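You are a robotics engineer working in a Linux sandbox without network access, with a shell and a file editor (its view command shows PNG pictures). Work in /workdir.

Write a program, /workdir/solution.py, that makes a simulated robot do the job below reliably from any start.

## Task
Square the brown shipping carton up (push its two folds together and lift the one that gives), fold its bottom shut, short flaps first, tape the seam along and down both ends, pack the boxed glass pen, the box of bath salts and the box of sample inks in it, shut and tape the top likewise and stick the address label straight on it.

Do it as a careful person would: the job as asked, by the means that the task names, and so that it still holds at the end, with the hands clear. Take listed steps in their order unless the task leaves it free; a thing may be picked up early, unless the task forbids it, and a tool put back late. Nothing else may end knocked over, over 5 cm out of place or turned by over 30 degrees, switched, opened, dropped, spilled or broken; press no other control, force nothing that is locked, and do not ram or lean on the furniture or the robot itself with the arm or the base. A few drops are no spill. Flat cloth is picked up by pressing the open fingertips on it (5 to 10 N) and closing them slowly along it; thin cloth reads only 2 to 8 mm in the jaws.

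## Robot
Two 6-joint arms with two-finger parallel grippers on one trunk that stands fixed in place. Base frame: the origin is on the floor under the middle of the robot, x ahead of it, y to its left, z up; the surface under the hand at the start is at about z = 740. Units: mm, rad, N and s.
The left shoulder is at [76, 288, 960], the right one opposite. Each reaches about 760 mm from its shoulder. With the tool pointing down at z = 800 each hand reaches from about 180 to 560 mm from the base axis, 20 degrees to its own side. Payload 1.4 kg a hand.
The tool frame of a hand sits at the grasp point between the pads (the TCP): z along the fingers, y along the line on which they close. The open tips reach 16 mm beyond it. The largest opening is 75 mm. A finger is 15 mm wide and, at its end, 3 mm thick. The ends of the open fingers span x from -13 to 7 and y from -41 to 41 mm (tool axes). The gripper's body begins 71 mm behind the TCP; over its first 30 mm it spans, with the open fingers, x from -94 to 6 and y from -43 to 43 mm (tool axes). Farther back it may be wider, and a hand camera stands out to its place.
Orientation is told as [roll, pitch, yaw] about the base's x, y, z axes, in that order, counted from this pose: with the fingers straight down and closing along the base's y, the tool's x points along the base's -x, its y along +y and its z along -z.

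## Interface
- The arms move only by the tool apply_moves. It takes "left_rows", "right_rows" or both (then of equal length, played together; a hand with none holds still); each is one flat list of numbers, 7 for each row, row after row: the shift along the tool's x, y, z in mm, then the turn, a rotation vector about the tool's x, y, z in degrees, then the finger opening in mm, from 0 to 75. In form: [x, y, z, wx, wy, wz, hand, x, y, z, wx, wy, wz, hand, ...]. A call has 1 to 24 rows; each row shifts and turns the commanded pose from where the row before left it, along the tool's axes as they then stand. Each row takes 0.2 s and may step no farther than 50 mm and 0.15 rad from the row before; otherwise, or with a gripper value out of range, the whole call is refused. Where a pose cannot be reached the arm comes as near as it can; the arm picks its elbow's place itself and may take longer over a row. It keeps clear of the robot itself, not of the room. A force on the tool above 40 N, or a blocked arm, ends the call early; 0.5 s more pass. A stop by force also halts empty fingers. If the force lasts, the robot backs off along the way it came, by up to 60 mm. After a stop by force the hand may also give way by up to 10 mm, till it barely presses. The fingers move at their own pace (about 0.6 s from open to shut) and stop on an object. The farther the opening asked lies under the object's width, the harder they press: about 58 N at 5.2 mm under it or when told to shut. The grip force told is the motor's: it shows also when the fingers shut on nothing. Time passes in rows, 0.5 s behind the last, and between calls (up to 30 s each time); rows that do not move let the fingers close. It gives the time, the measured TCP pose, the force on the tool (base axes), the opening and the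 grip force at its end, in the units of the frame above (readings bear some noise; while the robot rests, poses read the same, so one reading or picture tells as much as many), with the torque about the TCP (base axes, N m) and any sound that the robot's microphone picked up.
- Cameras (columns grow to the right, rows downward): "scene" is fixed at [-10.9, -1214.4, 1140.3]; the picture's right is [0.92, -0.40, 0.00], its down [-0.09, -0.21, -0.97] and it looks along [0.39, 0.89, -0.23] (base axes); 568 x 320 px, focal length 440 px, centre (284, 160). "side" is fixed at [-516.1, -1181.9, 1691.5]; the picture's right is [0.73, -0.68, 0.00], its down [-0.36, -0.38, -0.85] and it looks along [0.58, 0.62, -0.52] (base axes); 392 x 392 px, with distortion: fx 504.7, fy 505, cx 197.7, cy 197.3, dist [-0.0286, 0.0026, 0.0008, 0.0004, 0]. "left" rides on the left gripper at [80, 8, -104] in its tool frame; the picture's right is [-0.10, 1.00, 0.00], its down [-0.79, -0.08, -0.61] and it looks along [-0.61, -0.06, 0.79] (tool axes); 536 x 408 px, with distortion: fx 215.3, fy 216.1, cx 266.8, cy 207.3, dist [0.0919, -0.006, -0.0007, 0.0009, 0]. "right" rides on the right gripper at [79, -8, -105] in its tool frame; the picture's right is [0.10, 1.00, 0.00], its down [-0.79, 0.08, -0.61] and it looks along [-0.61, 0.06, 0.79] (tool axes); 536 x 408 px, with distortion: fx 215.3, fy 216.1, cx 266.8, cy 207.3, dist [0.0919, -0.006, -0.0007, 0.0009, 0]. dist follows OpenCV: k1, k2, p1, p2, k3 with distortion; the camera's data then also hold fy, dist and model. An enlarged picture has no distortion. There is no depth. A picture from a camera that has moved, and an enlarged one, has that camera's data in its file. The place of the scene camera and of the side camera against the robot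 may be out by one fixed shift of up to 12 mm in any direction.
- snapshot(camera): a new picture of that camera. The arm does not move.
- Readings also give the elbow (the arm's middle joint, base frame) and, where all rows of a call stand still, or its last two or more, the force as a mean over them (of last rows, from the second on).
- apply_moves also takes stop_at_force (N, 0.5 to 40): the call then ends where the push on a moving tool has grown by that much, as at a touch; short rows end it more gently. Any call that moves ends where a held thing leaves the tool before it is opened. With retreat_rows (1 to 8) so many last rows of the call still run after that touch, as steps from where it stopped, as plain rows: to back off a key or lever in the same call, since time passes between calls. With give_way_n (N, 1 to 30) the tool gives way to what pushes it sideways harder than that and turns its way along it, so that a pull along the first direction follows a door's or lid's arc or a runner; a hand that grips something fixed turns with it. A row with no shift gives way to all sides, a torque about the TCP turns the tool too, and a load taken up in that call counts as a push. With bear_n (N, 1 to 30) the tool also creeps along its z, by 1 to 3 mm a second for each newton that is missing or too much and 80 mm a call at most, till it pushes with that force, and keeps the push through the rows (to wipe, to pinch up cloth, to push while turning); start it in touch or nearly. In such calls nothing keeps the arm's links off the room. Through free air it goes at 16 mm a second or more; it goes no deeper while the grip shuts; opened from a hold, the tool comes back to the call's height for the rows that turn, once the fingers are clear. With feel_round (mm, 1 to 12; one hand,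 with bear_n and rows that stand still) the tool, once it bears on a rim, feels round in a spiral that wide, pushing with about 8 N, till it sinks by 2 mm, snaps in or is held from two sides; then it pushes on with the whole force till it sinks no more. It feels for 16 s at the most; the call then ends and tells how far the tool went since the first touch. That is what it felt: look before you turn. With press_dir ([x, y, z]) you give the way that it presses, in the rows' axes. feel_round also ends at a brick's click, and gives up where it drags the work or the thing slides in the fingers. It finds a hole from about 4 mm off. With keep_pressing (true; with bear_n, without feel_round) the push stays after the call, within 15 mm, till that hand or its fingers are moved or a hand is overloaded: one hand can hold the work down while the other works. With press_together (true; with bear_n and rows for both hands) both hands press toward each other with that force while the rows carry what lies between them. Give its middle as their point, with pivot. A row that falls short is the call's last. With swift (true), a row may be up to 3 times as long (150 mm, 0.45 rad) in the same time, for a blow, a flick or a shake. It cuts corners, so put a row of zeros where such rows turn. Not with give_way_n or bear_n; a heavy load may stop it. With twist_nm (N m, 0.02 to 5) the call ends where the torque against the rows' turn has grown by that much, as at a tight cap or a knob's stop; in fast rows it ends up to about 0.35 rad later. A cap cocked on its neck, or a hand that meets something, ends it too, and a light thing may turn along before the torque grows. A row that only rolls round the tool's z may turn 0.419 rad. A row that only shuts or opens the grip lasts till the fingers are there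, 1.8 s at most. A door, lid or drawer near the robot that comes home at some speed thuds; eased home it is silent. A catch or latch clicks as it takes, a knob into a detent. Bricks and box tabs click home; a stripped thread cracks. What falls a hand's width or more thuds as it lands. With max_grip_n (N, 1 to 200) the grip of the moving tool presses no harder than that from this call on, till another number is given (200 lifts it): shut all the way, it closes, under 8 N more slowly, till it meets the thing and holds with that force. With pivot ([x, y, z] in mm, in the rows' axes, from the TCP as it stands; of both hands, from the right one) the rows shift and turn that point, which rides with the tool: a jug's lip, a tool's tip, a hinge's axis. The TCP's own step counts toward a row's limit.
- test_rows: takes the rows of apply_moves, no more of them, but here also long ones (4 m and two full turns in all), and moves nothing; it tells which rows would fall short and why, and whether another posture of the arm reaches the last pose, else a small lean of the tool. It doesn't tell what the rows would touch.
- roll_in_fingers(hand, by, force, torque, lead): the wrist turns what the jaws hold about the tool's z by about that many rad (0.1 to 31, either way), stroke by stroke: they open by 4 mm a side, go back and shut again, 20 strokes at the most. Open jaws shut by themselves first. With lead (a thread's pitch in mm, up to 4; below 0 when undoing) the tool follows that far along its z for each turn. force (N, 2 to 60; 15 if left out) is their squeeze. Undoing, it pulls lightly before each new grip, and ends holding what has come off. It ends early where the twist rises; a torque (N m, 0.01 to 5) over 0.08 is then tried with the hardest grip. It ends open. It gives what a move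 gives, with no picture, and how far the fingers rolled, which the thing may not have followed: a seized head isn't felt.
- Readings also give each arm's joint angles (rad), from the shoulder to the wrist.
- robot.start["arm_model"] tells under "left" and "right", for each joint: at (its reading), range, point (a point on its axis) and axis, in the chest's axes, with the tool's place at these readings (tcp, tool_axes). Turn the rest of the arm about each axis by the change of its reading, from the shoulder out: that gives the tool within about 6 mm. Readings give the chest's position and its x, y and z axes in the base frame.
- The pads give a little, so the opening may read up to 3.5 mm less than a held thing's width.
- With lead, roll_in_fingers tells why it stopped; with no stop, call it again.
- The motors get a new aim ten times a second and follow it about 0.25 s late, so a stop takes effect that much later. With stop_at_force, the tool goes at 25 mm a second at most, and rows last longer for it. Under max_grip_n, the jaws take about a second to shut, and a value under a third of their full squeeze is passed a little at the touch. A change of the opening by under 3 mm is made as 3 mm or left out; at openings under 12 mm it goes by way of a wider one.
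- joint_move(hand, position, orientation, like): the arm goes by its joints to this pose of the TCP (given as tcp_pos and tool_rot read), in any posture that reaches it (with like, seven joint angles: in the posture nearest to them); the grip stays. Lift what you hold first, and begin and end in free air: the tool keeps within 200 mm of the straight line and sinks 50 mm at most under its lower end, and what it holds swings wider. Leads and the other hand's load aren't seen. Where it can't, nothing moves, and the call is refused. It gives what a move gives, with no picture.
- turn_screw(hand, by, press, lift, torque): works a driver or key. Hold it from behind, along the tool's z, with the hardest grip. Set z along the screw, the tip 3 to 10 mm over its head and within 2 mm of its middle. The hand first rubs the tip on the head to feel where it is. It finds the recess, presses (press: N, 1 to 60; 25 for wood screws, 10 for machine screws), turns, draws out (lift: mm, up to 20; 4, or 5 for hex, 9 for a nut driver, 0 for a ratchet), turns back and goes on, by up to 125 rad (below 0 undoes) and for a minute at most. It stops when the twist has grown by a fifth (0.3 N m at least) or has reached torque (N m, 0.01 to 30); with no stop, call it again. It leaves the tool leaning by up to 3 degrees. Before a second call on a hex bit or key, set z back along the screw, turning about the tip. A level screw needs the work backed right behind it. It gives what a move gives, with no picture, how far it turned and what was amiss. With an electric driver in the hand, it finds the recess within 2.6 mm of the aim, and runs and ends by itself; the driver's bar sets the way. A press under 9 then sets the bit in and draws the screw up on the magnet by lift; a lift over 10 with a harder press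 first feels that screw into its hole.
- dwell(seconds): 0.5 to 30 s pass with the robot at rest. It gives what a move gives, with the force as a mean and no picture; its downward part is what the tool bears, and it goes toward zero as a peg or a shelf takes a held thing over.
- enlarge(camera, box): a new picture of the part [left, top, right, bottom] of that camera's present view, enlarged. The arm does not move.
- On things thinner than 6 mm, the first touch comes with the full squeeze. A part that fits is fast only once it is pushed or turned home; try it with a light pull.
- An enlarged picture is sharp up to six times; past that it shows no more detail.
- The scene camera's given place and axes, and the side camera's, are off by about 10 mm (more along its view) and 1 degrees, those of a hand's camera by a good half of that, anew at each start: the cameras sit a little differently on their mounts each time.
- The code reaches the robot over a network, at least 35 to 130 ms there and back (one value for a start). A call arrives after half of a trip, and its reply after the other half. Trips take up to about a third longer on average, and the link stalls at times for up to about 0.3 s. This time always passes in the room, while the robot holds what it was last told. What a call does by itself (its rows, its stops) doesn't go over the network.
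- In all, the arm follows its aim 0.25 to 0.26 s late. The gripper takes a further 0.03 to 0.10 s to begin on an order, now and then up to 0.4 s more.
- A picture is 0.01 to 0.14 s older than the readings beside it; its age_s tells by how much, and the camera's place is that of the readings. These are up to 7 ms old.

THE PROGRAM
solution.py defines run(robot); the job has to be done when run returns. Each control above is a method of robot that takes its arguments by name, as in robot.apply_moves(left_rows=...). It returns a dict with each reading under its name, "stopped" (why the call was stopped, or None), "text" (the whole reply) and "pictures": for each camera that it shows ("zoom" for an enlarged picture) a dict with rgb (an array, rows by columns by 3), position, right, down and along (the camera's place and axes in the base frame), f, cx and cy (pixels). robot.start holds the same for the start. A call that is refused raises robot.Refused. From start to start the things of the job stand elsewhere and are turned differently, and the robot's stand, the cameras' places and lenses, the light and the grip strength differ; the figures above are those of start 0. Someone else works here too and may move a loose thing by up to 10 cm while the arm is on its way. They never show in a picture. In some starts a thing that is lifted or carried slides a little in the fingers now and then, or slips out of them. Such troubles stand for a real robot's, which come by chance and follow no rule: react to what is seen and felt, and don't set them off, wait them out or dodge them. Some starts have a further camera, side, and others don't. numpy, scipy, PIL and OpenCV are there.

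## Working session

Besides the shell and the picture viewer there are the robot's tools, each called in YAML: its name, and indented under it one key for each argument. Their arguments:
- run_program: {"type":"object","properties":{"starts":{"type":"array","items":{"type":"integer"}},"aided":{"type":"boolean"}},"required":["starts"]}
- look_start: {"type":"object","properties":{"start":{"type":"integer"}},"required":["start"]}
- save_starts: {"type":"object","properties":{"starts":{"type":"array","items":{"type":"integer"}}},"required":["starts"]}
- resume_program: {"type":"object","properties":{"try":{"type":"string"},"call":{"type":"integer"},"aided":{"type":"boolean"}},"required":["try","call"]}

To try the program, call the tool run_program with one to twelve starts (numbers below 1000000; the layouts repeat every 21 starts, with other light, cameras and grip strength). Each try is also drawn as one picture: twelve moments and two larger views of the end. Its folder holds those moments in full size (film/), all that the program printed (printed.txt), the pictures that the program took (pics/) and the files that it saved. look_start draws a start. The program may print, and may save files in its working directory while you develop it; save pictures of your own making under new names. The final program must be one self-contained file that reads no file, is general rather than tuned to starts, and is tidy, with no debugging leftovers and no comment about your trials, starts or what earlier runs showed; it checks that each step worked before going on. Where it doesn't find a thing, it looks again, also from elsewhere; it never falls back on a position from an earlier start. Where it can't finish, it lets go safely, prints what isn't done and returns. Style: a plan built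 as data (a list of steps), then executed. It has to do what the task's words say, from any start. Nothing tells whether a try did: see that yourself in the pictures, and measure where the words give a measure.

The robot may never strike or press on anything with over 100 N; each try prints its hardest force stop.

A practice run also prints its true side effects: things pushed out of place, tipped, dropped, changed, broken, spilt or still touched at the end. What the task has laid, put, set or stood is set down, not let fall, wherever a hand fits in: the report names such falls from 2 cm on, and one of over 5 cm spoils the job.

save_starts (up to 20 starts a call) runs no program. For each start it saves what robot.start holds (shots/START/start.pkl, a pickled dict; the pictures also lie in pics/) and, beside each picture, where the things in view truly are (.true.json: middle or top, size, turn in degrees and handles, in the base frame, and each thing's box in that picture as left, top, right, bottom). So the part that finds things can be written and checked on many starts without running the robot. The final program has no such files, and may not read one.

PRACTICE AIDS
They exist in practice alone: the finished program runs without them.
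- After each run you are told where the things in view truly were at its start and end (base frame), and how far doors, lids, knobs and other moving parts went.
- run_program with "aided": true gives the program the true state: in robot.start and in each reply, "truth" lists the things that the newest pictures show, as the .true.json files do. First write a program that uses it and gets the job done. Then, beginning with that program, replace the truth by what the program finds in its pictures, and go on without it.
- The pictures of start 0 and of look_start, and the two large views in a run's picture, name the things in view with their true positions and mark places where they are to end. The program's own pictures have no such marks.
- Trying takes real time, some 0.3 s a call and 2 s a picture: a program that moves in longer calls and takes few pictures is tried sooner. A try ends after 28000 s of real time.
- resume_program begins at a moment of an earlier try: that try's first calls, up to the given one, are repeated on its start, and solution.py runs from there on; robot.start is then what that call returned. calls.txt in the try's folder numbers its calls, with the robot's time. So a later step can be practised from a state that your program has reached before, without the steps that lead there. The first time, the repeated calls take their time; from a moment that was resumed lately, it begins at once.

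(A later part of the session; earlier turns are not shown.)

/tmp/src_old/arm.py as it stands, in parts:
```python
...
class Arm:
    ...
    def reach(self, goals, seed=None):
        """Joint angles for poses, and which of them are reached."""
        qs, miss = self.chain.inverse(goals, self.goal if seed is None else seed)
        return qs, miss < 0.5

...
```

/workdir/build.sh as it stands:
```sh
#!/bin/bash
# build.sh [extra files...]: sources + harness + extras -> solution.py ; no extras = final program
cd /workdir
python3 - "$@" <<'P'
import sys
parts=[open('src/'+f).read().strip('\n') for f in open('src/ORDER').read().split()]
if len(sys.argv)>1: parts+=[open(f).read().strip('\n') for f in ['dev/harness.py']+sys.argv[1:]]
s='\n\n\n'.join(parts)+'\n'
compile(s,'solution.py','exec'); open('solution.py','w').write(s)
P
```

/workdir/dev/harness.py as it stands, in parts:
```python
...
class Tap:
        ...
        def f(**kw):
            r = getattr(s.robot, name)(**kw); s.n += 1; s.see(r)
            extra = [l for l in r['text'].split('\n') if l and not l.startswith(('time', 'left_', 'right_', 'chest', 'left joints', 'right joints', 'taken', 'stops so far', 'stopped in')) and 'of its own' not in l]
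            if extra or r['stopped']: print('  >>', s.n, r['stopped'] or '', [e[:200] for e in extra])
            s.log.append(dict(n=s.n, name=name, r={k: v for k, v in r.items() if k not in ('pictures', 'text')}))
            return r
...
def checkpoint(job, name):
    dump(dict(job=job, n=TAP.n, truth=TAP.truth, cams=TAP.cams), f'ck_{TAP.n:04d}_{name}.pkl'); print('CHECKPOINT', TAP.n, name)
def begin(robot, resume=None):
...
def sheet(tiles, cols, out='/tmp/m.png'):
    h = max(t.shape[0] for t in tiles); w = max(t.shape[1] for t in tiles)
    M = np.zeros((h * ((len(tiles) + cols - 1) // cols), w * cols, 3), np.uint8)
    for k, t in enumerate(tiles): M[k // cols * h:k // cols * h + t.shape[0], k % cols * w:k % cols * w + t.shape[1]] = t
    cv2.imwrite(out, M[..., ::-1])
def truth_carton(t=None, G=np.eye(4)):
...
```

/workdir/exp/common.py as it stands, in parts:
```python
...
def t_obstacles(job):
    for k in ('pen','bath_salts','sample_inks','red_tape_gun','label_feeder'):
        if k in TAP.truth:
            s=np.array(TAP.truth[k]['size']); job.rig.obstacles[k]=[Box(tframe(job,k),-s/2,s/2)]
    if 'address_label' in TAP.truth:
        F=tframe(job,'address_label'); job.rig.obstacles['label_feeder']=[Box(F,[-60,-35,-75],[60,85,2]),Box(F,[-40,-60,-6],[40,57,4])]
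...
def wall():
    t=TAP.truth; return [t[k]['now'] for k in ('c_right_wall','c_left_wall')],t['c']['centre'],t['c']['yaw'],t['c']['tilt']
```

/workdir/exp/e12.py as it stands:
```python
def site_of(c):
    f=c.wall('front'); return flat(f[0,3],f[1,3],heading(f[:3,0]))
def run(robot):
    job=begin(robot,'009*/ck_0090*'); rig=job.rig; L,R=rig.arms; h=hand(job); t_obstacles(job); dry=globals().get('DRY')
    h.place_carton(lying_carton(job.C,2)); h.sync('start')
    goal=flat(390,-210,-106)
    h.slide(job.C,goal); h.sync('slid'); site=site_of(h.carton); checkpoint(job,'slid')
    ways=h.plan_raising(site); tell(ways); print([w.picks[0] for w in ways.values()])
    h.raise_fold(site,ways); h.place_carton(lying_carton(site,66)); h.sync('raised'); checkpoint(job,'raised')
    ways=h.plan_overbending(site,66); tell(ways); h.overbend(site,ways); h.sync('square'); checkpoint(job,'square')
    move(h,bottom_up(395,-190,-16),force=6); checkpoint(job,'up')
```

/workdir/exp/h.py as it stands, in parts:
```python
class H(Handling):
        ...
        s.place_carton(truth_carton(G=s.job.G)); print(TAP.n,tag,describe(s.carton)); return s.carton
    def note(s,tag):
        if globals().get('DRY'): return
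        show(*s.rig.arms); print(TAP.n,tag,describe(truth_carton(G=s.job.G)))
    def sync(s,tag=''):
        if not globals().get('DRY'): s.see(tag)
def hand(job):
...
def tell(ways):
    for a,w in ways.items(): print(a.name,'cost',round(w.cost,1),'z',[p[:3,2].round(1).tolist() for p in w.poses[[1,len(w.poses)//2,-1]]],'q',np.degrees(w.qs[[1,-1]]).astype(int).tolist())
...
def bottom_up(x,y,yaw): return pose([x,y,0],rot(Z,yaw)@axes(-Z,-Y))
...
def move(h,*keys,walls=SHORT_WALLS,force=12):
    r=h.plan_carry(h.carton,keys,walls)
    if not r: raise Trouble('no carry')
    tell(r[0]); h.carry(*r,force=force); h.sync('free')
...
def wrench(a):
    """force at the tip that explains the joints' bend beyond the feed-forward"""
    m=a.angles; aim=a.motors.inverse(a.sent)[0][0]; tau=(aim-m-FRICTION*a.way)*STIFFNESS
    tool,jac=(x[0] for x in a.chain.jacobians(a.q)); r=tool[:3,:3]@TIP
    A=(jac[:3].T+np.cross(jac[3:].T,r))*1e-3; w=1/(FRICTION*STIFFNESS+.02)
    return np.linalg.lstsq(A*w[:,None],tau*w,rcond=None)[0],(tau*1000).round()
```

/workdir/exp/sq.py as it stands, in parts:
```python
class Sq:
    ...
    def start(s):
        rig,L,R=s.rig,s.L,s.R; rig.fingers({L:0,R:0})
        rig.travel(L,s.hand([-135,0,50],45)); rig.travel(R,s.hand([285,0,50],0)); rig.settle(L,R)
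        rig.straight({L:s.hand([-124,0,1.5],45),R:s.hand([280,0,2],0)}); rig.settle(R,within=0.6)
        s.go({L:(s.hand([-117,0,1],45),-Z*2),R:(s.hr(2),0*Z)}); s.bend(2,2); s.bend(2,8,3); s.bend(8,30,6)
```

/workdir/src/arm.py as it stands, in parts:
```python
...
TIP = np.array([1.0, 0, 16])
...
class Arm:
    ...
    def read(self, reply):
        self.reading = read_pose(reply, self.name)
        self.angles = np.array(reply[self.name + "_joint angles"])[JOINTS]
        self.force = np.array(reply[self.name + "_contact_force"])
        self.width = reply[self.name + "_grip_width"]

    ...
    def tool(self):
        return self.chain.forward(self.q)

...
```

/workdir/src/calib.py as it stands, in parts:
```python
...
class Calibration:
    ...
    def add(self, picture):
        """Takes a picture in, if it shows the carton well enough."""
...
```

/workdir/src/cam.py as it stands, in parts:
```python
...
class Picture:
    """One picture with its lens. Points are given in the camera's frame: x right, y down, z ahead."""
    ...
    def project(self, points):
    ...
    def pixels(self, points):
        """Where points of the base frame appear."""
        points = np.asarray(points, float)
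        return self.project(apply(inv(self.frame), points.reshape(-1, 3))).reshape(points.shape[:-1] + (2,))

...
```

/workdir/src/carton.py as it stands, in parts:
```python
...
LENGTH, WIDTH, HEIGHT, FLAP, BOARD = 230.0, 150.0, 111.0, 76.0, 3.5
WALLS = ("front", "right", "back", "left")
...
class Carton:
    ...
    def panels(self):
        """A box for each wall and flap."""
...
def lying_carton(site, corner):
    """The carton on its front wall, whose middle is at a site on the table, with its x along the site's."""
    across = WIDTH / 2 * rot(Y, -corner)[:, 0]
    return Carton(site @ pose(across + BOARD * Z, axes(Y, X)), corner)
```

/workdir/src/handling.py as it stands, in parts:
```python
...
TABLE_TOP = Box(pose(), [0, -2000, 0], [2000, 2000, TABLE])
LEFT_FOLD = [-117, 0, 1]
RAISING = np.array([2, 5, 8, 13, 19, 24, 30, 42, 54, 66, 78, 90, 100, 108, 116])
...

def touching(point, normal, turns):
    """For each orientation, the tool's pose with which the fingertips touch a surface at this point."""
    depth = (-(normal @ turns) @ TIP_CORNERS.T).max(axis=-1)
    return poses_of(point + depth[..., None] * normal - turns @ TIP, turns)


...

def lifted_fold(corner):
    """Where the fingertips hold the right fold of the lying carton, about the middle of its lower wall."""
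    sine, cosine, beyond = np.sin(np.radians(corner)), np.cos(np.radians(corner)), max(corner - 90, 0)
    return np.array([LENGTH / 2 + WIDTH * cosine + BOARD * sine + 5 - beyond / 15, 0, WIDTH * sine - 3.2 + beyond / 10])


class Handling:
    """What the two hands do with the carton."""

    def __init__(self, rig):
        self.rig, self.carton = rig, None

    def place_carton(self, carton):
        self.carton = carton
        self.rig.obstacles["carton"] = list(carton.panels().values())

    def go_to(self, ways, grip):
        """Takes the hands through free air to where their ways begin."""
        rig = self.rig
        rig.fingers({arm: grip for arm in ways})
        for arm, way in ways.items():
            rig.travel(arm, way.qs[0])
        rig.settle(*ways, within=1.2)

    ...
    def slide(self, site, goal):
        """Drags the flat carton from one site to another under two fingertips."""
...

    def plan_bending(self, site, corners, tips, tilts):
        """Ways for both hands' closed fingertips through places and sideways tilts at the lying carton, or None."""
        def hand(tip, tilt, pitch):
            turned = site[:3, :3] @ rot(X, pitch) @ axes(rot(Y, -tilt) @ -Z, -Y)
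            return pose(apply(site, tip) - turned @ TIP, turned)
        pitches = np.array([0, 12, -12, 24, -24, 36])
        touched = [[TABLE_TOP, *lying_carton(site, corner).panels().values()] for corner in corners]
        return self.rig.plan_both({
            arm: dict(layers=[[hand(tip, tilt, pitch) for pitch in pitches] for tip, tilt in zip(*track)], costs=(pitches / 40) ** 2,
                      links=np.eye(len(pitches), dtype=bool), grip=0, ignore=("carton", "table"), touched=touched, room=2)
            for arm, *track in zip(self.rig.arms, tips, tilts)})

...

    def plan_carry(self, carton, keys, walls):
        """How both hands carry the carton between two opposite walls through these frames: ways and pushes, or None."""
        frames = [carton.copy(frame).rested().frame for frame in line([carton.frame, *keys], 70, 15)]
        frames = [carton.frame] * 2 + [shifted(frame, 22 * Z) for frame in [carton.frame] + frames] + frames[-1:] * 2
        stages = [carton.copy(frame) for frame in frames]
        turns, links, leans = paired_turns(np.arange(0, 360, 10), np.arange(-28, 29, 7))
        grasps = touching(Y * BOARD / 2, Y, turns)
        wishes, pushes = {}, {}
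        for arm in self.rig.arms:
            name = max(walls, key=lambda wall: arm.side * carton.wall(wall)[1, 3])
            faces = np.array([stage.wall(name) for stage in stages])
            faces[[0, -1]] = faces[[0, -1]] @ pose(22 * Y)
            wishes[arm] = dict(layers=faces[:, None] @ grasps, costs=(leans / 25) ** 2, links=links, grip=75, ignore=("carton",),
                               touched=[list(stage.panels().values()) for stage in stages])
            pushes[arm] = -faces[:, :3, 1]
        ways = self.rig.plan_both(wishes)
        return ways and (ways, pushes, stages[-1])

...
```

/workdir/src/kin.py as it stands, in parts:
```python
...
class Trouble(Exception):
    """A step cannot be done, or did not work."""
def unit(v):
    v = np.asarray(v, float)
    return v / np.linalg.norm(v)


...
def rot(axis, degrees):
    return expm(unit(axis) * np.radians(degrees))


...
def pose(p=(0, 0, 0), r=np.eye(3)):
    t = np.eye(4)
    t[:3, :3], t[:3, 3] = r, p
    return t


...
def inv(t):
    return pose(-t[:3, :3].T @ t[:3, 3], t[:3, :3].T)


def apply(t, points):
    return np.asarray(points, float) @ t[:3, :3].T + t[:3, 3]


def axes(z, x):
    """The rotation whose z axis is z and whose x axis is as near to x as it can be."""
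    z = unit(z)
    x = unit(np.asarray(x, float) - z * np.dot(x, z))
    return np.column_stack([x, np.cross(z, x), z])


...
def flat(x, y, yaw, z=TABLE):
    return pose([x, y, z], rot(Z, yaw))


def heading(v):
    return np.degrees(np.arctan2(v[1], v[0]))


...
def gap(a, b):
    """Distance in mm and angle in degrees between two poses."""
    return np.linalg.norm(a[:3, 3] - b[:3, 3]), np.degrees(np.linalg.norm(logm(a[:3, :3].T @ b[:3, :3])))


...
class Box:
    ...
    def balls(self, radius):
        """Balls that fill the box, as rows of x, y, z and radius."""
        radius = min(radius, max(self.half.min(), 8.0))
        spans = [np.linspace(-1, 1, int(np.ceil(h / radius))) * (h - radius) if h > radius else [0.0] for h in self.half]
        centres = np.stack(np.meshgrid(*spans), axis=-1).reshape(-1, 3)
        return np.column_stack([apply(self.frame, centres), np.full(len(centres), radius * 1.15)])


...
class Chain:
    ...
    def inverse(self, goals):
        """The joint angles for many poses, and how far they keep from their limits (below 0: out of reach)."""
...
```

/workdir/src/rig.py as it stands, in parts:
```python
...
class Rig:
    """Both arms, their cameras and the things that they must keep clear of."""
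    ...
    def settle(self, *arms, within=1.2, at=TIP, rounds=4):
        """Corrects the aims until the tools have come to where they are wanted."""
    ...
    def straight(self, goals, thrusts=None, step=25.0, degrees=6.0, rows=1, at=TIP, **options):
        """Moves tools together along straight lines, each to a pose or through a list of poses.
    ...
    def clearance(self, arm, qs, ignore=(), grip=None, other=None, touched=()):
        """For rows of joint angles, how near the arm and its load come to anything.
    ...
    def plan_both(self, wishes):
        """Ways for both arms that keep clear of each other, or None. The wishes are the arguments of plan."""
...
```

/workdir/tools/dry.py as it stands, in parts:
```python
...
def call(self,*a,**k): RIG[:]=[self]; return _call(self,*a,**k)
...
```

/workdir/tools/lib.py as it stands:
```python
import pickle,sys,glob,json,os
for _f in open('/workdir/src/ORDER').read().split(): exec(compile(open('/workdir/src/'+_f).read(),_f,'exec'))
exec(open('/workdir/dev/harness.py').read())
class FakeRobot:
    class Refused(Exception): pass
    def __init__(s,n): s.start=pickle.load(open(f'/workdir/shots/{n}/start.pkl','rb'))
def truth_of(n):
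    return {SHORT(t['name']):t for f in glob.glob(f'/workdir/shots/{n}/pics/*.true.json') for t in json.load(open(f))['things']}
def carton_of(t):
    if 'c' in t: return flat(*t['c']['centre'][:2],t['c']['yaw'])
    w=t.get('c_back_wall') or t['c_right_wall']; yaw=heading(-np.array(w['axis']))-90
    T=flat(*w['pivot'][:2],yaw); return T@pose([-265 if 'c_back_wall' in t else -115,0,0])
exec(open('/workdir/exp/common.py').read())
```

```bash
cd /workdir && cat >> dev/harness.py <<'P'
WHY=[False]; _plan=Rig.plan
def _plan_why(self,arm,layers,costs=0.0,links=None,touched=None,others=None,room=5.0,**scene):
    w=_plan(self,arm,layers,costs,links,touched,others,room,**scene)
    if w is None and WHY[0]:
        layers=np.asarray(layers); cs=np.broadcast_to(costs,layers.shape[:2]); out=[]
        for k,l in enumerate(layers):
            qs,sl=arm.chain.inverse(l); ok=(sl>0)&np.isfinite(cs[k])
            if not ok.any(): out.append(f'{k}:reach({np.degrees(sl[np.isfinite(cs[k])].max()):.0f})'); continue
            kw=dict(other=None if others is None else others[k],touched=touched[k] if touched else (),**scene); f=self.clearance(arm,qs[ok],**kw)
            if f.max()<room:
                q=qs[ok][f.argmax()]; names=[n for n in list(self.obstacles)+['table','arm'] if self.clearance(arm,q,**{**kw,'ignore':(*kw.get('ignore',()),n)})[0]>f.max()+1e-6]
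                if self.clearance(arm,q,**{**kw,'touched':()})[0]>f.max()+1e-6: names.append('touched')
                out.append(f'{k}:{f.max():.0f}{names or "body"}')
        print('  no plan',arm.name,len(layers),'layers:',' '.join(out) or 'no chain')
    return w
Rig.plan=_plan_why
P
sed -i 's/^def run(robot):/def run(robot):\n    WHY[0]=True/' exp/e12.py; ./build.sh exp/common.py exp/h.py exp/e12.py && python3 tools/dry.py 4 2>&1 | tail -9
```

```text
CHECKPOINT 111 raised
  no plan left 16 layers: no chain
Traceback (most recent call last):
  File "/workdir/tools/dry.py", line 22, in <module>
    Rig.call=call; DRY=True; t0=time.time(); d=Dry(int(sys.argv[1])); run(d); print('dry ok: robot s',round(d.t),'cpu s',round(time.time()-t0))
                                                                      ~~~^^^
  File "solution.py", line 1468, in run
  File "solution.py", line 1439, in tell
AttributeError: 'NoneType' object has no attribute 'items'
```

```bash
cd /workdir && python3 - <<'P'
s=open('/workdir/src/handling.py').read()
a=s.index("    def plan_bending"); b=s.index("    def plan_carry")
new='''    def plan_bending(self, site, phases):
        """Ways for both hands' closed fingertips through the holds of these phases, or None."""
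        def hand(grip, pitch):
            turned = site[:3, :3] @ rot(X, pitch) @ axes(rot(Y, -grip.tilt) @ -Z, -Y)
            return pose(apply(site, grip.tip) - turned @ TIP, turned)
        holds, pitches = [hold for phase in phases for hold in phase.holds], np.arange(-24, 49, 12)
        touched = [[TABLE_TOP, *lying_carton(site, hold.corner).panels().values()] for hold in holds]
        return self.rig.plan_both({
            arm: dict(layers=[[hand(getattr(hold, arm.name), pitch) for pitch in pitches] for hold in holds], costs=(pitches / 40) ** 2,
                      links=np.abs(pitches[:, None] - pitches) <= 12, grip=0, ignore=("carton", "table"), touched=touched, room=2)
            for arm in self.rig.arms})

    def bend(self, site, phases, ways):
        """Takes the fingertips through the phases, and checks that the carton has kept up with them."""
        rig, first = self.rig, 0
        self.go_to(ways, 0)
        for phase in phases:
            part, first = slice(first, first + len(phase.holds)), first + len(phase.holds)
            thrusts = {arm: [site[:3, :3] @ getattr(hold, arm.name).force for hold in phase.holds] for arm in ways}
            rig.straight({arm: way.poses[part] for arm, way in ways.items()}, thrusts, rows=4)
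            self.note(phase.holds[-1].corner)
            if phase.settle:
                rig.settle(rig.right, within=0.6)
            if max(gap(arm.tool, arm.target)[0] for arm in ways) > 28:
                raise Trouble("the fingertips have slipped off the carton")
            if phase.wait:
                rig.call("dwell", seconds=phase.wait)

'''
s=s[:a]+new+s[b:]
a=s.index("def lifted_fold"); b=s.index("class Handling")
s=s[:a]+'''Touch = namedtuple("Touch", "tip tilt force", defaults=[0 * Z])
Hold = namedtuple("Hold", "corner left right")
Phase = namedtuple("Phase", "holds settle wait", defaults=[False, 0])


def at_folds(corner, share=1.0, left_off=(0, 0, 0), right_off=(0, 0, 0)):
    """The left fingertips on the table at the left fold, and the right ones pushing the right fold toward them."""
    sine, cosine, beyond = np.sin(np.radians(corner)), np.cos(np.radians(corner)), max(corner - 90, 0)
    fold = np.array([LENGTH / 2 + WIDTH * cosine + BOARD * sine + 5 - beyond / 15, 0, WIDTH * sine - 3.2 + beyond / 10])
    force = share * np.interp(corner, [5, 8, 12, 20, 30, 45, 60, 90], [24, 22, 19, 14, 10, 7, 5, 4])
    push, down = force * unit(fold + LENGTH / 2 * X), (2 + 0.15 * force) * (not np.any(left_off))
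    return Hold(corner, Touch(np.add([-117, 0, 1], left_off), np.interp(corner, [60, 100], [45, 57]), push * [1, 1, 0] - down * Z),
                Touch(fold + right_off, np.interp(corner, [0, 30, 80, 110], [0, -10, -10, 8]), -push))


def on_top(corner, along=0.0, down=0.0, above=0.0, left_off=(0, 0, 0)):
    """The right fingertips on the upper wall of the lying carton, and the left ones at its left fold or beside it."""
    top = rot(Y, -corner) @ X * WIDTH + [20, 0, 2 * BOARD + above]
    return Hold(corner, at_folds(max(corner, 100), 0.3, left_off).left, Touch(top, -12, np.array([-along, 0, -down])))


ASIDE = (-135, 0, 40)
RAISING = [Phase([at_folds(2, 0, (-18, 0, 40), (15, 0, 48)), at_folds(2, 0, (-7, 0, 0.5), (10, 0, 0))], settle=True),
           Phase([at_folds(2, 0)] + [at_folds(corner) for corner in (2, 5, 8, 13)]),
           Phase([at_folds(corner) for corner in (19, 24, 30, 42, 54)]),
           Phase([at_folds(corner) for corner in (66, 78, 90, 100, 108, 116)], wait=12),
           Phase([at_folds(104, 0), at_folds(90, 0), at_folds(76, 0), at_folds(62, 0, right_off=(10, 0, 0)),
                  at_folds(62, 0, right_off=(15, 0, 50))])]


def overbending(corner, wait=15):
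    """The phases that take the walls from their resting angle to their stop, from where they spring back square."""
    return [Phase([on_top(corner, above=25)], settle=True),
            Phase([on_top(corner), on_top(corner, 1, 3), on_top((corner + 90) / 2, 1.5, 3.5), on_top(90, 2, 4),
                   on_top(100, 1.5, 5), on_top(110, 1, 6)]),
            Phase([on_top(110, 1, 6, left_off=np.multiply(ASIDE, part)) for part in (0.15, 0.5, 1)]),
            Phase([on_top(angle, 0, 6, left_off=ASIDE) for angle in (120, 128, 136)], wait=wait),
            Phase([on_top(angle, 0, down, left_off=ASIDE) for angle, down in ((125, 4), (114, 3), (102, 2), (90, 1))]
                  + [on_top(90, above=30, left_off=ASIDE)])]


'''+s[b:]
a=s.index("LEFT_FOLD = "); b=s.index("\n\n\ndef touching")
s=s[:a].rstrip('\n')+s[b:]
open('/workdir/src/handling.py','w').write(s)
P
cat > exp/e12.py <<'P'
def site_of(c):
    f=c.wall('front'); return flat(f[0,3],f[1,3],heading(f[:3,0]))
def run(robot):
    WHY[0]=True
    job=begin(robot,'009*/ck_0090*'); rig=job.rig; L,R=rig.arms; h=hand(job); t_obstacles(job); dry=globals().get('DRY')
    h.place_carton(lying_carton(job.C,2)); h.sync('start')
    goal=flat(390,-210,-106)
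    h.slide(job.C,goal); h.sync('slid'); site=site_of(h.carton); checkpoint(job,'slid')
    ph=RAISING+overbending(66); ways=h.plan_bending(site,ph); tell(ways); print([list(map(int,w.picks)) for w in ways.values()])
    h.bend(site,ph,ways); h.place_carton(lying_carton(site,90)); h.sync('square'); checkpoint(job,'square')
    move(h,bottom_up(395,-190,-16),force=6); checkpoint(job,'up')
P
python3 - <<'P'
s=open('/workdir/exp/h.py').read()
a=s.index("    def note"); b=s.index("    def sync")
s=s[:a]+'''    def note(s,tag):
        if globals().get('DRY'): return
        c=truth_carton(G=s.job.G); f=c.frame
        print(TAP.n,tag,*[f"{a.name[0]} err {apply(a.tool,TIP)-apply(a.target,TIP)} F {wrench(a)[0]}" for a in s.rig.arms],'|',f[:3,3],'x',f[:3,0].round(2).tolist(),'z',f[:3,2].round(2).tolist(),'c',round(c.corner,1),'bot',np.array([c.flaps[w,-1] for w in WALLS]).round().astype(int),'top',np.array([c.flaps[w,1] for w in WALLS]).round().astype(int))
'''+s[b:]
open('/workdir/exp/h.py','w').write(s)
P
./build.sh exp/common.py exp/h.py exp/e12.py && python3 tools/dry.py 4 2>&1 | tail -12
```

```text
CHECKPOINT 96 slid
  no plan left 41 layers: 31:0['label_feeder']
Traceback (most recent call last):
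  File "/workdir/tools/dry.py", line 22, in <module>
    Rig.call=call; DRY=True; t0=time.time(); d=Dry(int(sys.argv[1])); run(d); print('dry ok: robot s',round(d.t),'cpu s',round(time.time()-t0))
                                                                      ~~~^^^
  File "solution.py", line 1463, in run
  File "solution.py", line 1436, in tell
AttributeError: 'NoneType' object has no attribute 'items'
```

```bash
cd /workdir && python3 - <<'P'
s=open('/workdir/src/handling.py').read()
s=s.replace("ASIDE = (-135, 0, 40)","ASIDE = (-115, 0, 170)")
s=s.replace("left_off=np.multiply(ASIDE, part)) for part in (0.15, 0.5, 1)]","left_off=off) for off in ((-18, 0, 14), (-50, 0, 70), ASIDE)]")
open('/workdir/src/handling.py','w').write(s)
P
./build.sh exp/common.py exp/h.py exp/e12.py && python3 tools/dry.py 4 2>&1 | tail -12
```

```text
CHECKPOINT 96 slid
left cost 51.4 z [[-0.1, -0.7, -0.7], [-0.1, -0.8, -0.6], [-0.1, -0.8, -0.5]] q [[33, 62, 75, 15, 50, 22], [17, 48, 67, 50, 33, 3]]
right cost 12.9 z [[0.0, 0.0, -1.0], [0.0, 0.2, -1.0], [0.1, 0.2, -1.0]] q [[-33, 36, 112, 32, 89, -17], [3, 19, 92, 65, 78, 19]]
[[3, 3, 3, 3, 3, 3, 3, 3, 3, 3, 3, 3, 3, 3, 3, 3, 3, 3, 3, 3, 3, 3, 3, 3, 3, 3, 3, 3, 3, 3, 3, 3, 3, 3, 3, 3, 3, 3, 3, 3, 3], [2, 2, 2, 2, 2, 2, 2, 2, 2, 2, 2, 2, 2, 2, 2, 2, 2, 2, 2, 2, 2, 2, 2, 2, 2, 2, 2, 2, 2, 2, 2, 2, 2, 2, 2, 2, 2, 2, 2, 2, 2]]
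CHECKPOINT 119 square
left cost 25.7 z [[0.1, -1.0, -0.2], [-0.2, -0.9, -0.2], [-0.4, -0.9, -0.2]] q [[37, 47, 125, -64, 47, -74], [24, 63, 55, 57, 11, -54]]
right cost 44.5 z [[0.6, 0.8, -0.1], [0.5, 0.8, -0.3], [0.2, 0.9, -0.5]] q [[-41, 59, 108, 63, 6, -42], [-38, 43, 106, 72, 38, 52]]
CHECKPOINT 127 up
dry ok: robot s 88 cpu s 3
```

resume_program:
  try: "009_start4"
  call: 90
  aided: true

```text
start 4: the program ran to its end; ended at 306 s after 45 calls; force stops 0; side effects: po carton right is still touched; picture: runs/025_start4/film.png
truly, at the start (base frame, mm): brown shipping carton middle [353.0, -154.0, 742.0], turned -77.0 degrees; boxed glass pen middle [313.0, 116.0, 756.0], turned 73.0 degrees; brown shipping carton inside top [305.0, -165.0, 818.0], turned -77.0 degrees; box of bath salts middle [478.0, 219.0, 760.0], turned -14.0 degrees; box of sample inks middle [436.0, 91.0, 762.0], turned -161.0 degrees; address label middle [581.0, 65.0, 815.0], turned -85.0 degrees; brown shipping carton left wall middle [344.0, -115.0, 748.0], turned to 2.0 degrees (shut 90.0, open 0.0); brown shipping carton front bottom flap middle [262.0, -175.0, 742.0], turned to 0.0 degrees (shut 90.0, open 0.0); brown shipping carton back wall middle [386.0, -301.0, 751.0], turned to 178.0 degrees (shut 90.0, open 0.0); brown shipping carton left bottom flap middle [257.0, -135.0, 748.0], turned to 0.0 degrees (shut 90.0, open 0.0); brown shipping carton back bottom flap middle [295.0, -321.0, 751.0], turned to 0.0 degrees (shut 90.0, open 0.0); brown shipping carton front top flap middle [445.0, -134.0, 742.0], turned to 0.0 degrees (shut 90.0, open 0.0); brown shipping carton left top flap middle [432.0, -95.0, 748.0], turned to 0.0 degrees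 (shut 90.0, open 0.0); brown shipping carton right wall middle [395.0, -340.0, 744.0], turned to 2.0 degrees (shut 90.0, open 0.0); brown shipping carton back top flap middle [478.0, -280.0, 751.0], turned to 0.0 degrees (shut 90.0, open 0.0); brown shipping carton right bottom flap middle [307.0, -359.0, 744.0], turned to -0.0 degrees (shut 90.0, open 0.0)
truly, at the end (base frame, mm): brown shipping carton middle [351.0, -215.0, 742.0], turned -103.0 degrees; boxed glass pen middle [295.0, 322.0, 756.0], turned 79.0 degrees; brown shipping carton inside top [302.0, -204.0, 818.0], turned -103.0 degrees; box of bath salts middle [502.0, 368.0, 760.0], turned -1.0 degrees; box of sample inks middle [412.0, 321.0, 762.0], turned -151.0 degrees; address label middle [581.0, 65.0, 815.0], turned -85.0 degrees; brown shipping carton right wall middle [326.0, -325.0, 819.0], turned to 93.0 degrees (shut 90.0, open 0.0); brown shipping carton right top flap middle [413.0, -345.0, 818.0], turned to 0.0 degrees (shut 90.0, open 0.0); brown shipping carton left top flap middle [465.0, -118.0, 819.0], turned to 0.8 degrees (shut 90.0, open 0.0); brown shipping carton left wall middle [378.0, -97.0, 818.0], turned to 93.0 degrees (shut 90.0, open 0.0); brown shipping carton right bottom flap middle [238.0, -305.0, 818.0], turned to 0.0 degrees (shut 90.0, open 0.0); brown shipping carton back wall middle [353.0, -207.0, 895.0], turned to 87.0 degrees (shut 90.0, open 0.0); brown shipping carton back top flap middle [444.0, -228.0, 895.0], turned to 0.1 degrees (shut 90.0, open 0.0); brown shipping carton left bottom flap middle [290.0, -77.0, 818.0], turned to 0.0 degrees (shut 90.0, open 0.0); brown shipping carton back bottom flap middle [261.0, -187.0, 895.0], turned to 0.1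 degrees (shut 90.0, open 0.0); brown shipping carton front top flap middle [442.0, -236.0, 743.0], turned to 1.2 degrees (shut 90.0, open 0.0)
truly, parts that move: brown shipping carton left wall turns from 90 (shut) to 0 (open) degrees: 2 at the start, 2 to 135 on the way, 93 at the end; brown shipping carton front bottom flap turns from 90 (shut) to 0 (open) degrees: 0 at the start, 0 to 1.2 on the way, 1.2 at the end; brown shipping carton back wall turns from 90 (shut) to 0 (open) degrees: 178 at the start, 45 to 178 on the way, 87 at the end; brown shipping carton left bottom flap turns from 90 (shut) to 0 (open) degrees: 0 at the start, 0 to 0 on the way, 0 at the end; brown shipping carton back bottom flap turns from 90 (shut) to 0 (open) degrees: 0 at the start, 0 to 0.1 on the way, 0.1 at the end; brown shipping carton front top flap turns from 90 (shut) to 0 (open) degrees: 0 at the start, 0 to 3.7 on the way, 1.2 at the end; brown shipping carton left top flap turns from 90 (shut) to 0 (open) degrees: 0 at the start, 0 to 0.8 on the way, 0.8 at the end; brown shipping carton right wall turns from 90 (shut) to 0 (open) degrees: 2 at the start, 2 to 135 on the way, 93 at the end
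-0.97, -0.01] z [0.97, -0.24, 0.0] c 52.8 bot [0 0 0 0] top [0 0 0 0]
113 116 l err [ 1.1 -2.2  0.8] F [-0.9 -1.4 -0.9] r err [-0.   2.4 -2.7] F [ 0.9  2.7 -1. ] | [ 407.1 -173.6  813.2] x [-0.23, -0.97, -0.02] z [0.97, -0.23, 0.0] c 117.7 bot [0 0 0 0] top [0 0 0 1]
115 62 l err [ 2.5  0.4 -0.3] F [-0.4  0.  -2.1] r err [-0.1 -0.5 -1. ] F [0.2 0.  0.5] | [ 393.1 -234.4  813.9] x [-0.23, -0.97, -0.01] z [0.97, -0.23, -0.0] c 68.2 bot [0 0 0 0] top [0 0 0 1]
116 66 l err [ 2.3 -0.   0.1] F [-0.4 -0.2 -0.5] r err [ 0.4 -1.   0.6] F [ 0.1  0.4 -1. ] | [ 393.  -234.4  813.6] x [-0.23, -0.97, -0.01] z [0.97, -0.23, 0.0] c 68.1 bot [0 0 0 0] top [0 0 0 1]
121 110 l err [ 2.1 -0.4  0.8] F [-0.4 -0.1 -0.8] r err [-0.8  1.  -4.3] F [ 0.1  0.4 -4. ] | [ 405.4 -181.6  812.5] x [-0.23, -0.97, -0.0] z [0.97, -0.23, 0.0] c 113.2 bot [0 0 0 0] top [0 0 0 1]
122 110 l err [-1.5 -3.6  0.6] F [0.5 0.1 0.3] r err [-0.8  1.  -4.3] F [ 0.1  0.4 -4. ] | [ 405.4 -181.6  812.5] x [-0.23, -0.97, -0.0] z [0.97, -0.23, 0.0] c 113.3 bot [0 0 0 0] top [0 0 0 1]
123 136 l err [-1.  -3.8  1.1] F [0.5 0.1 0.3] r err [-3.5 -7.5  0.5] F [ 0.2  1.5 -6.7] | [ 410.8 -158.8  796.5] x [-0.23, -0.97, 0.0] z [0.97, -0.23, 0.0] c 135.0 bot [0 0 0 0] top [0 0 0 1]
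125 90 l err [ 0.1 -3.2  2.9] F [ 0.4 -0.3 -0. ] r err [-0.1 -1.  -0.4] F [-0.1  0.3  0.3] | [ 397.5 -210.   818.7] x [-0.23, -0.97, 0.0] z [0.97, -0.23, -0.0] c 92.6 bot [0 0 0 0] top [0 0 0 1]
125 square at [ 397.5 -210.   818.7] x [-0.23, -0.97, 0.0] z [0.97, -0.23, -0.0] corner 92.6 bot(f,r,b,l) [0.2 0.  0.  0. ] top [0.3 0.  0.  0.8]
CHECKPOINT 125 square
left cost 22.2 z [[0.2, -1.0, -0.2], [-0.2, -1.0, -0.2], [-0.4, -0.9, -0.3]] q [[38, 49, 126, -71, 50, -70], [25, 63, 49, 64, 17, -55]]
right cost 37.5 z [[0.6, 0.8, -0.1], [0.4, 0.9, -0.3], [0.1, 0.9, -0.5]] q [[-39, 57, 106, 58, 8, -33], [-38, 45, 103, 75, 40, 50]]
  >> 130  ['the right forearm leant on something, up to 5 N']
132 clamped l err [-0.2 -2.2  3.8] F [-1.5 -5.3  0.1] r err [-0.3  1.6 -1.2] F [ 1.4  5.7 -0.1] | [ 399.  -210.2  818.7] x [-0.22, -0.98, -0.0] z [0.98, -0.22, -0.0] c 92.4 bot [0 0 0 0] top [0 0 0 1]
134 carried l err [ -7.4 -12.2   8.7] F [-0.9 -1.7 -0.2] r err [0.7 6.9 6.8] F [ 0.9  3.  -1.5] | [ 367.5 -188.9  884.4] x [-0.39, -0.9, -0.2] z [0.85, -0.27, -0.44] c 118.5 bot [0 0 0 0] top [4 0 0 1]
135 free at [ 354.3 -204.1  818.4] x [-0.21, -0.98, -0.0] z [0.98, -0.21, 0.0] corner 93.0 bot(f,r,b,l) [1.2 0.  0.1 0. ] top [1.2 0.  0.1 0.8]
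CHECKPOINT 135 up
```

View /workdir/runs/025_start4/film.png

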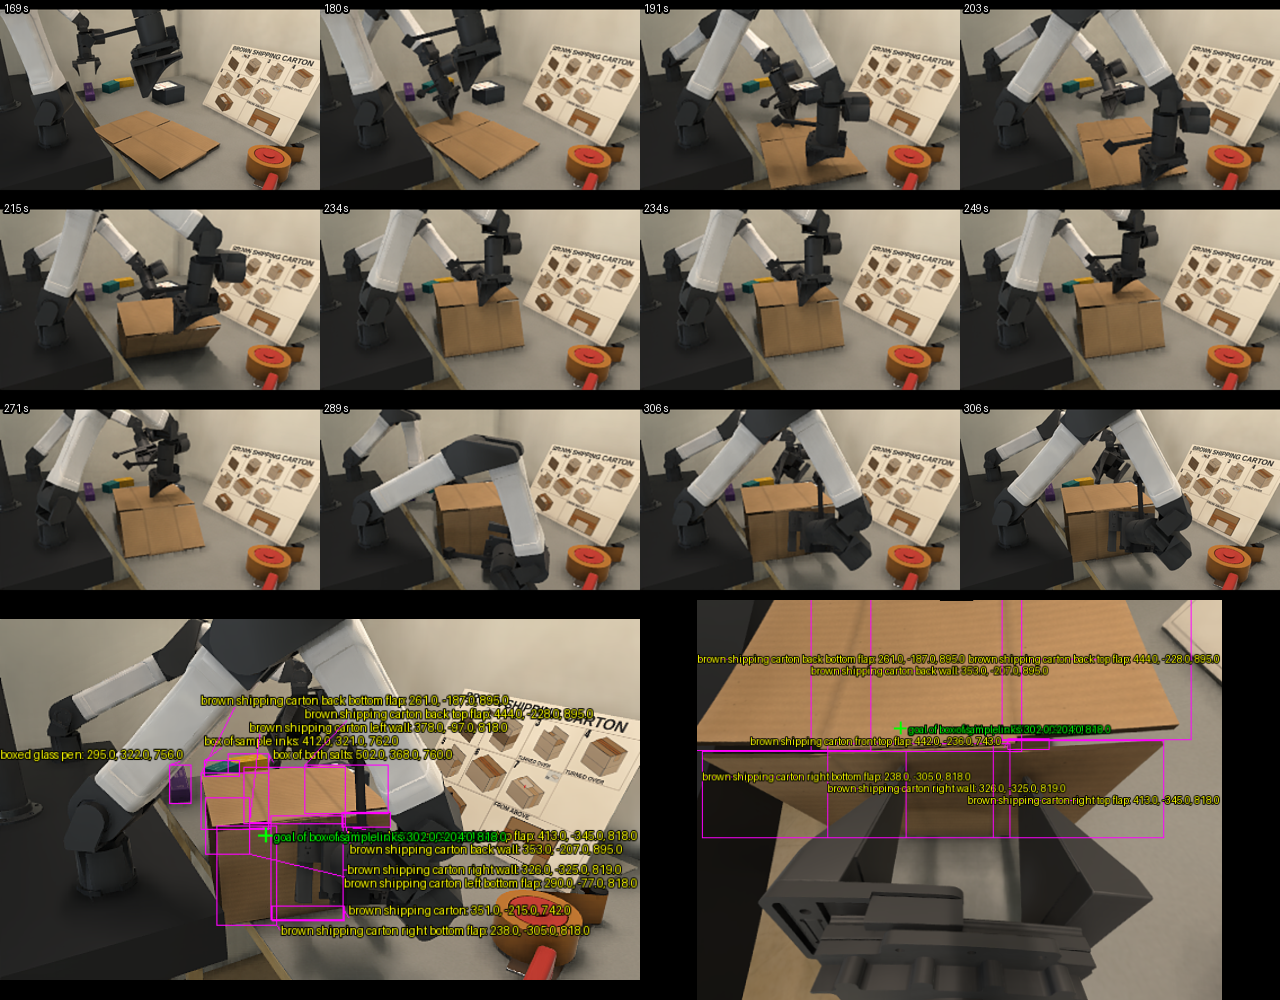

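```bash
cd /workdir
python3 - <<'P'
exec(open('/workdir/tools/lib.py').read())
r=FakeRobot(4); rig=Rig(r); a=rig.right
print(np.degrees(a.chain.q0)); print(a.chain.points); print(a.chain.spins.round(2)); print(a.chain.tool.round(2))
tiles=[]
for n,cam in ((4,'scene'),(8,'scene'),(0,'side'),(8,'side')):
    r=FakeRobot(n); rig=Rig(r)
    if cam not in r.start['pictures']: continue
    p=Picture(r.start['pictures'][cam]); S=4; im=cv2.resize(np.clip(255*(p.rgb/255)**.6,0,255).astype(np.uint8),None,fx=S,fy=S,interpolation=cv2.INTER_CUBIC)
    a=rig.right; c,rad=a.balls(a.q); c=c[0]; v=apply(inv(p.frame),c); px=p.project(v)
    for u,d,q in zip(px,v[:,2],rad): cv2.circle(im,tuple(((u+.5)*S).astype(int)),int(p.focal[0]*q/d*S),(255,0,0),1,cv2.LINE_AA)
    m=((p.pixels(a.chain.points[3]+[-40,0,-40])+.5)*S).astype(int); x0=max(m[0]-330,0); y0=max(m[1]-280,0); tiles.append(im[y0:y0+600,x0:x0+620])
sheet(tiles,2)
P
```

```text
[16.  13.4 95.2 71.3 89.4 15.9]
[[  60.1 -300.   919.2]
 [  79.3 -294.5  960.1]
 [ 138.3 -277.5 1216.9]
 [ 379.8 -208.1 1195.5]
 [ 417.8 -197.2 1121.6]
 [ 379.8 -207.8 1086.2]]
[[ 0.   0.   1. ]
 [-0.3  1.   0. ]
 [-0.3  1.   0. ]
 [-0.3  1.   0. ]
 [-1.  -0.3 -0. ]
 [-0.   0.  -1. ]]
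[[  -1.    -0.    -0.   335.5]
 [  -0.     1.     0.  -206.6]
 [   0.     0.    -1.   955.3]
 [   0.     0.     0.     1. ]]
```

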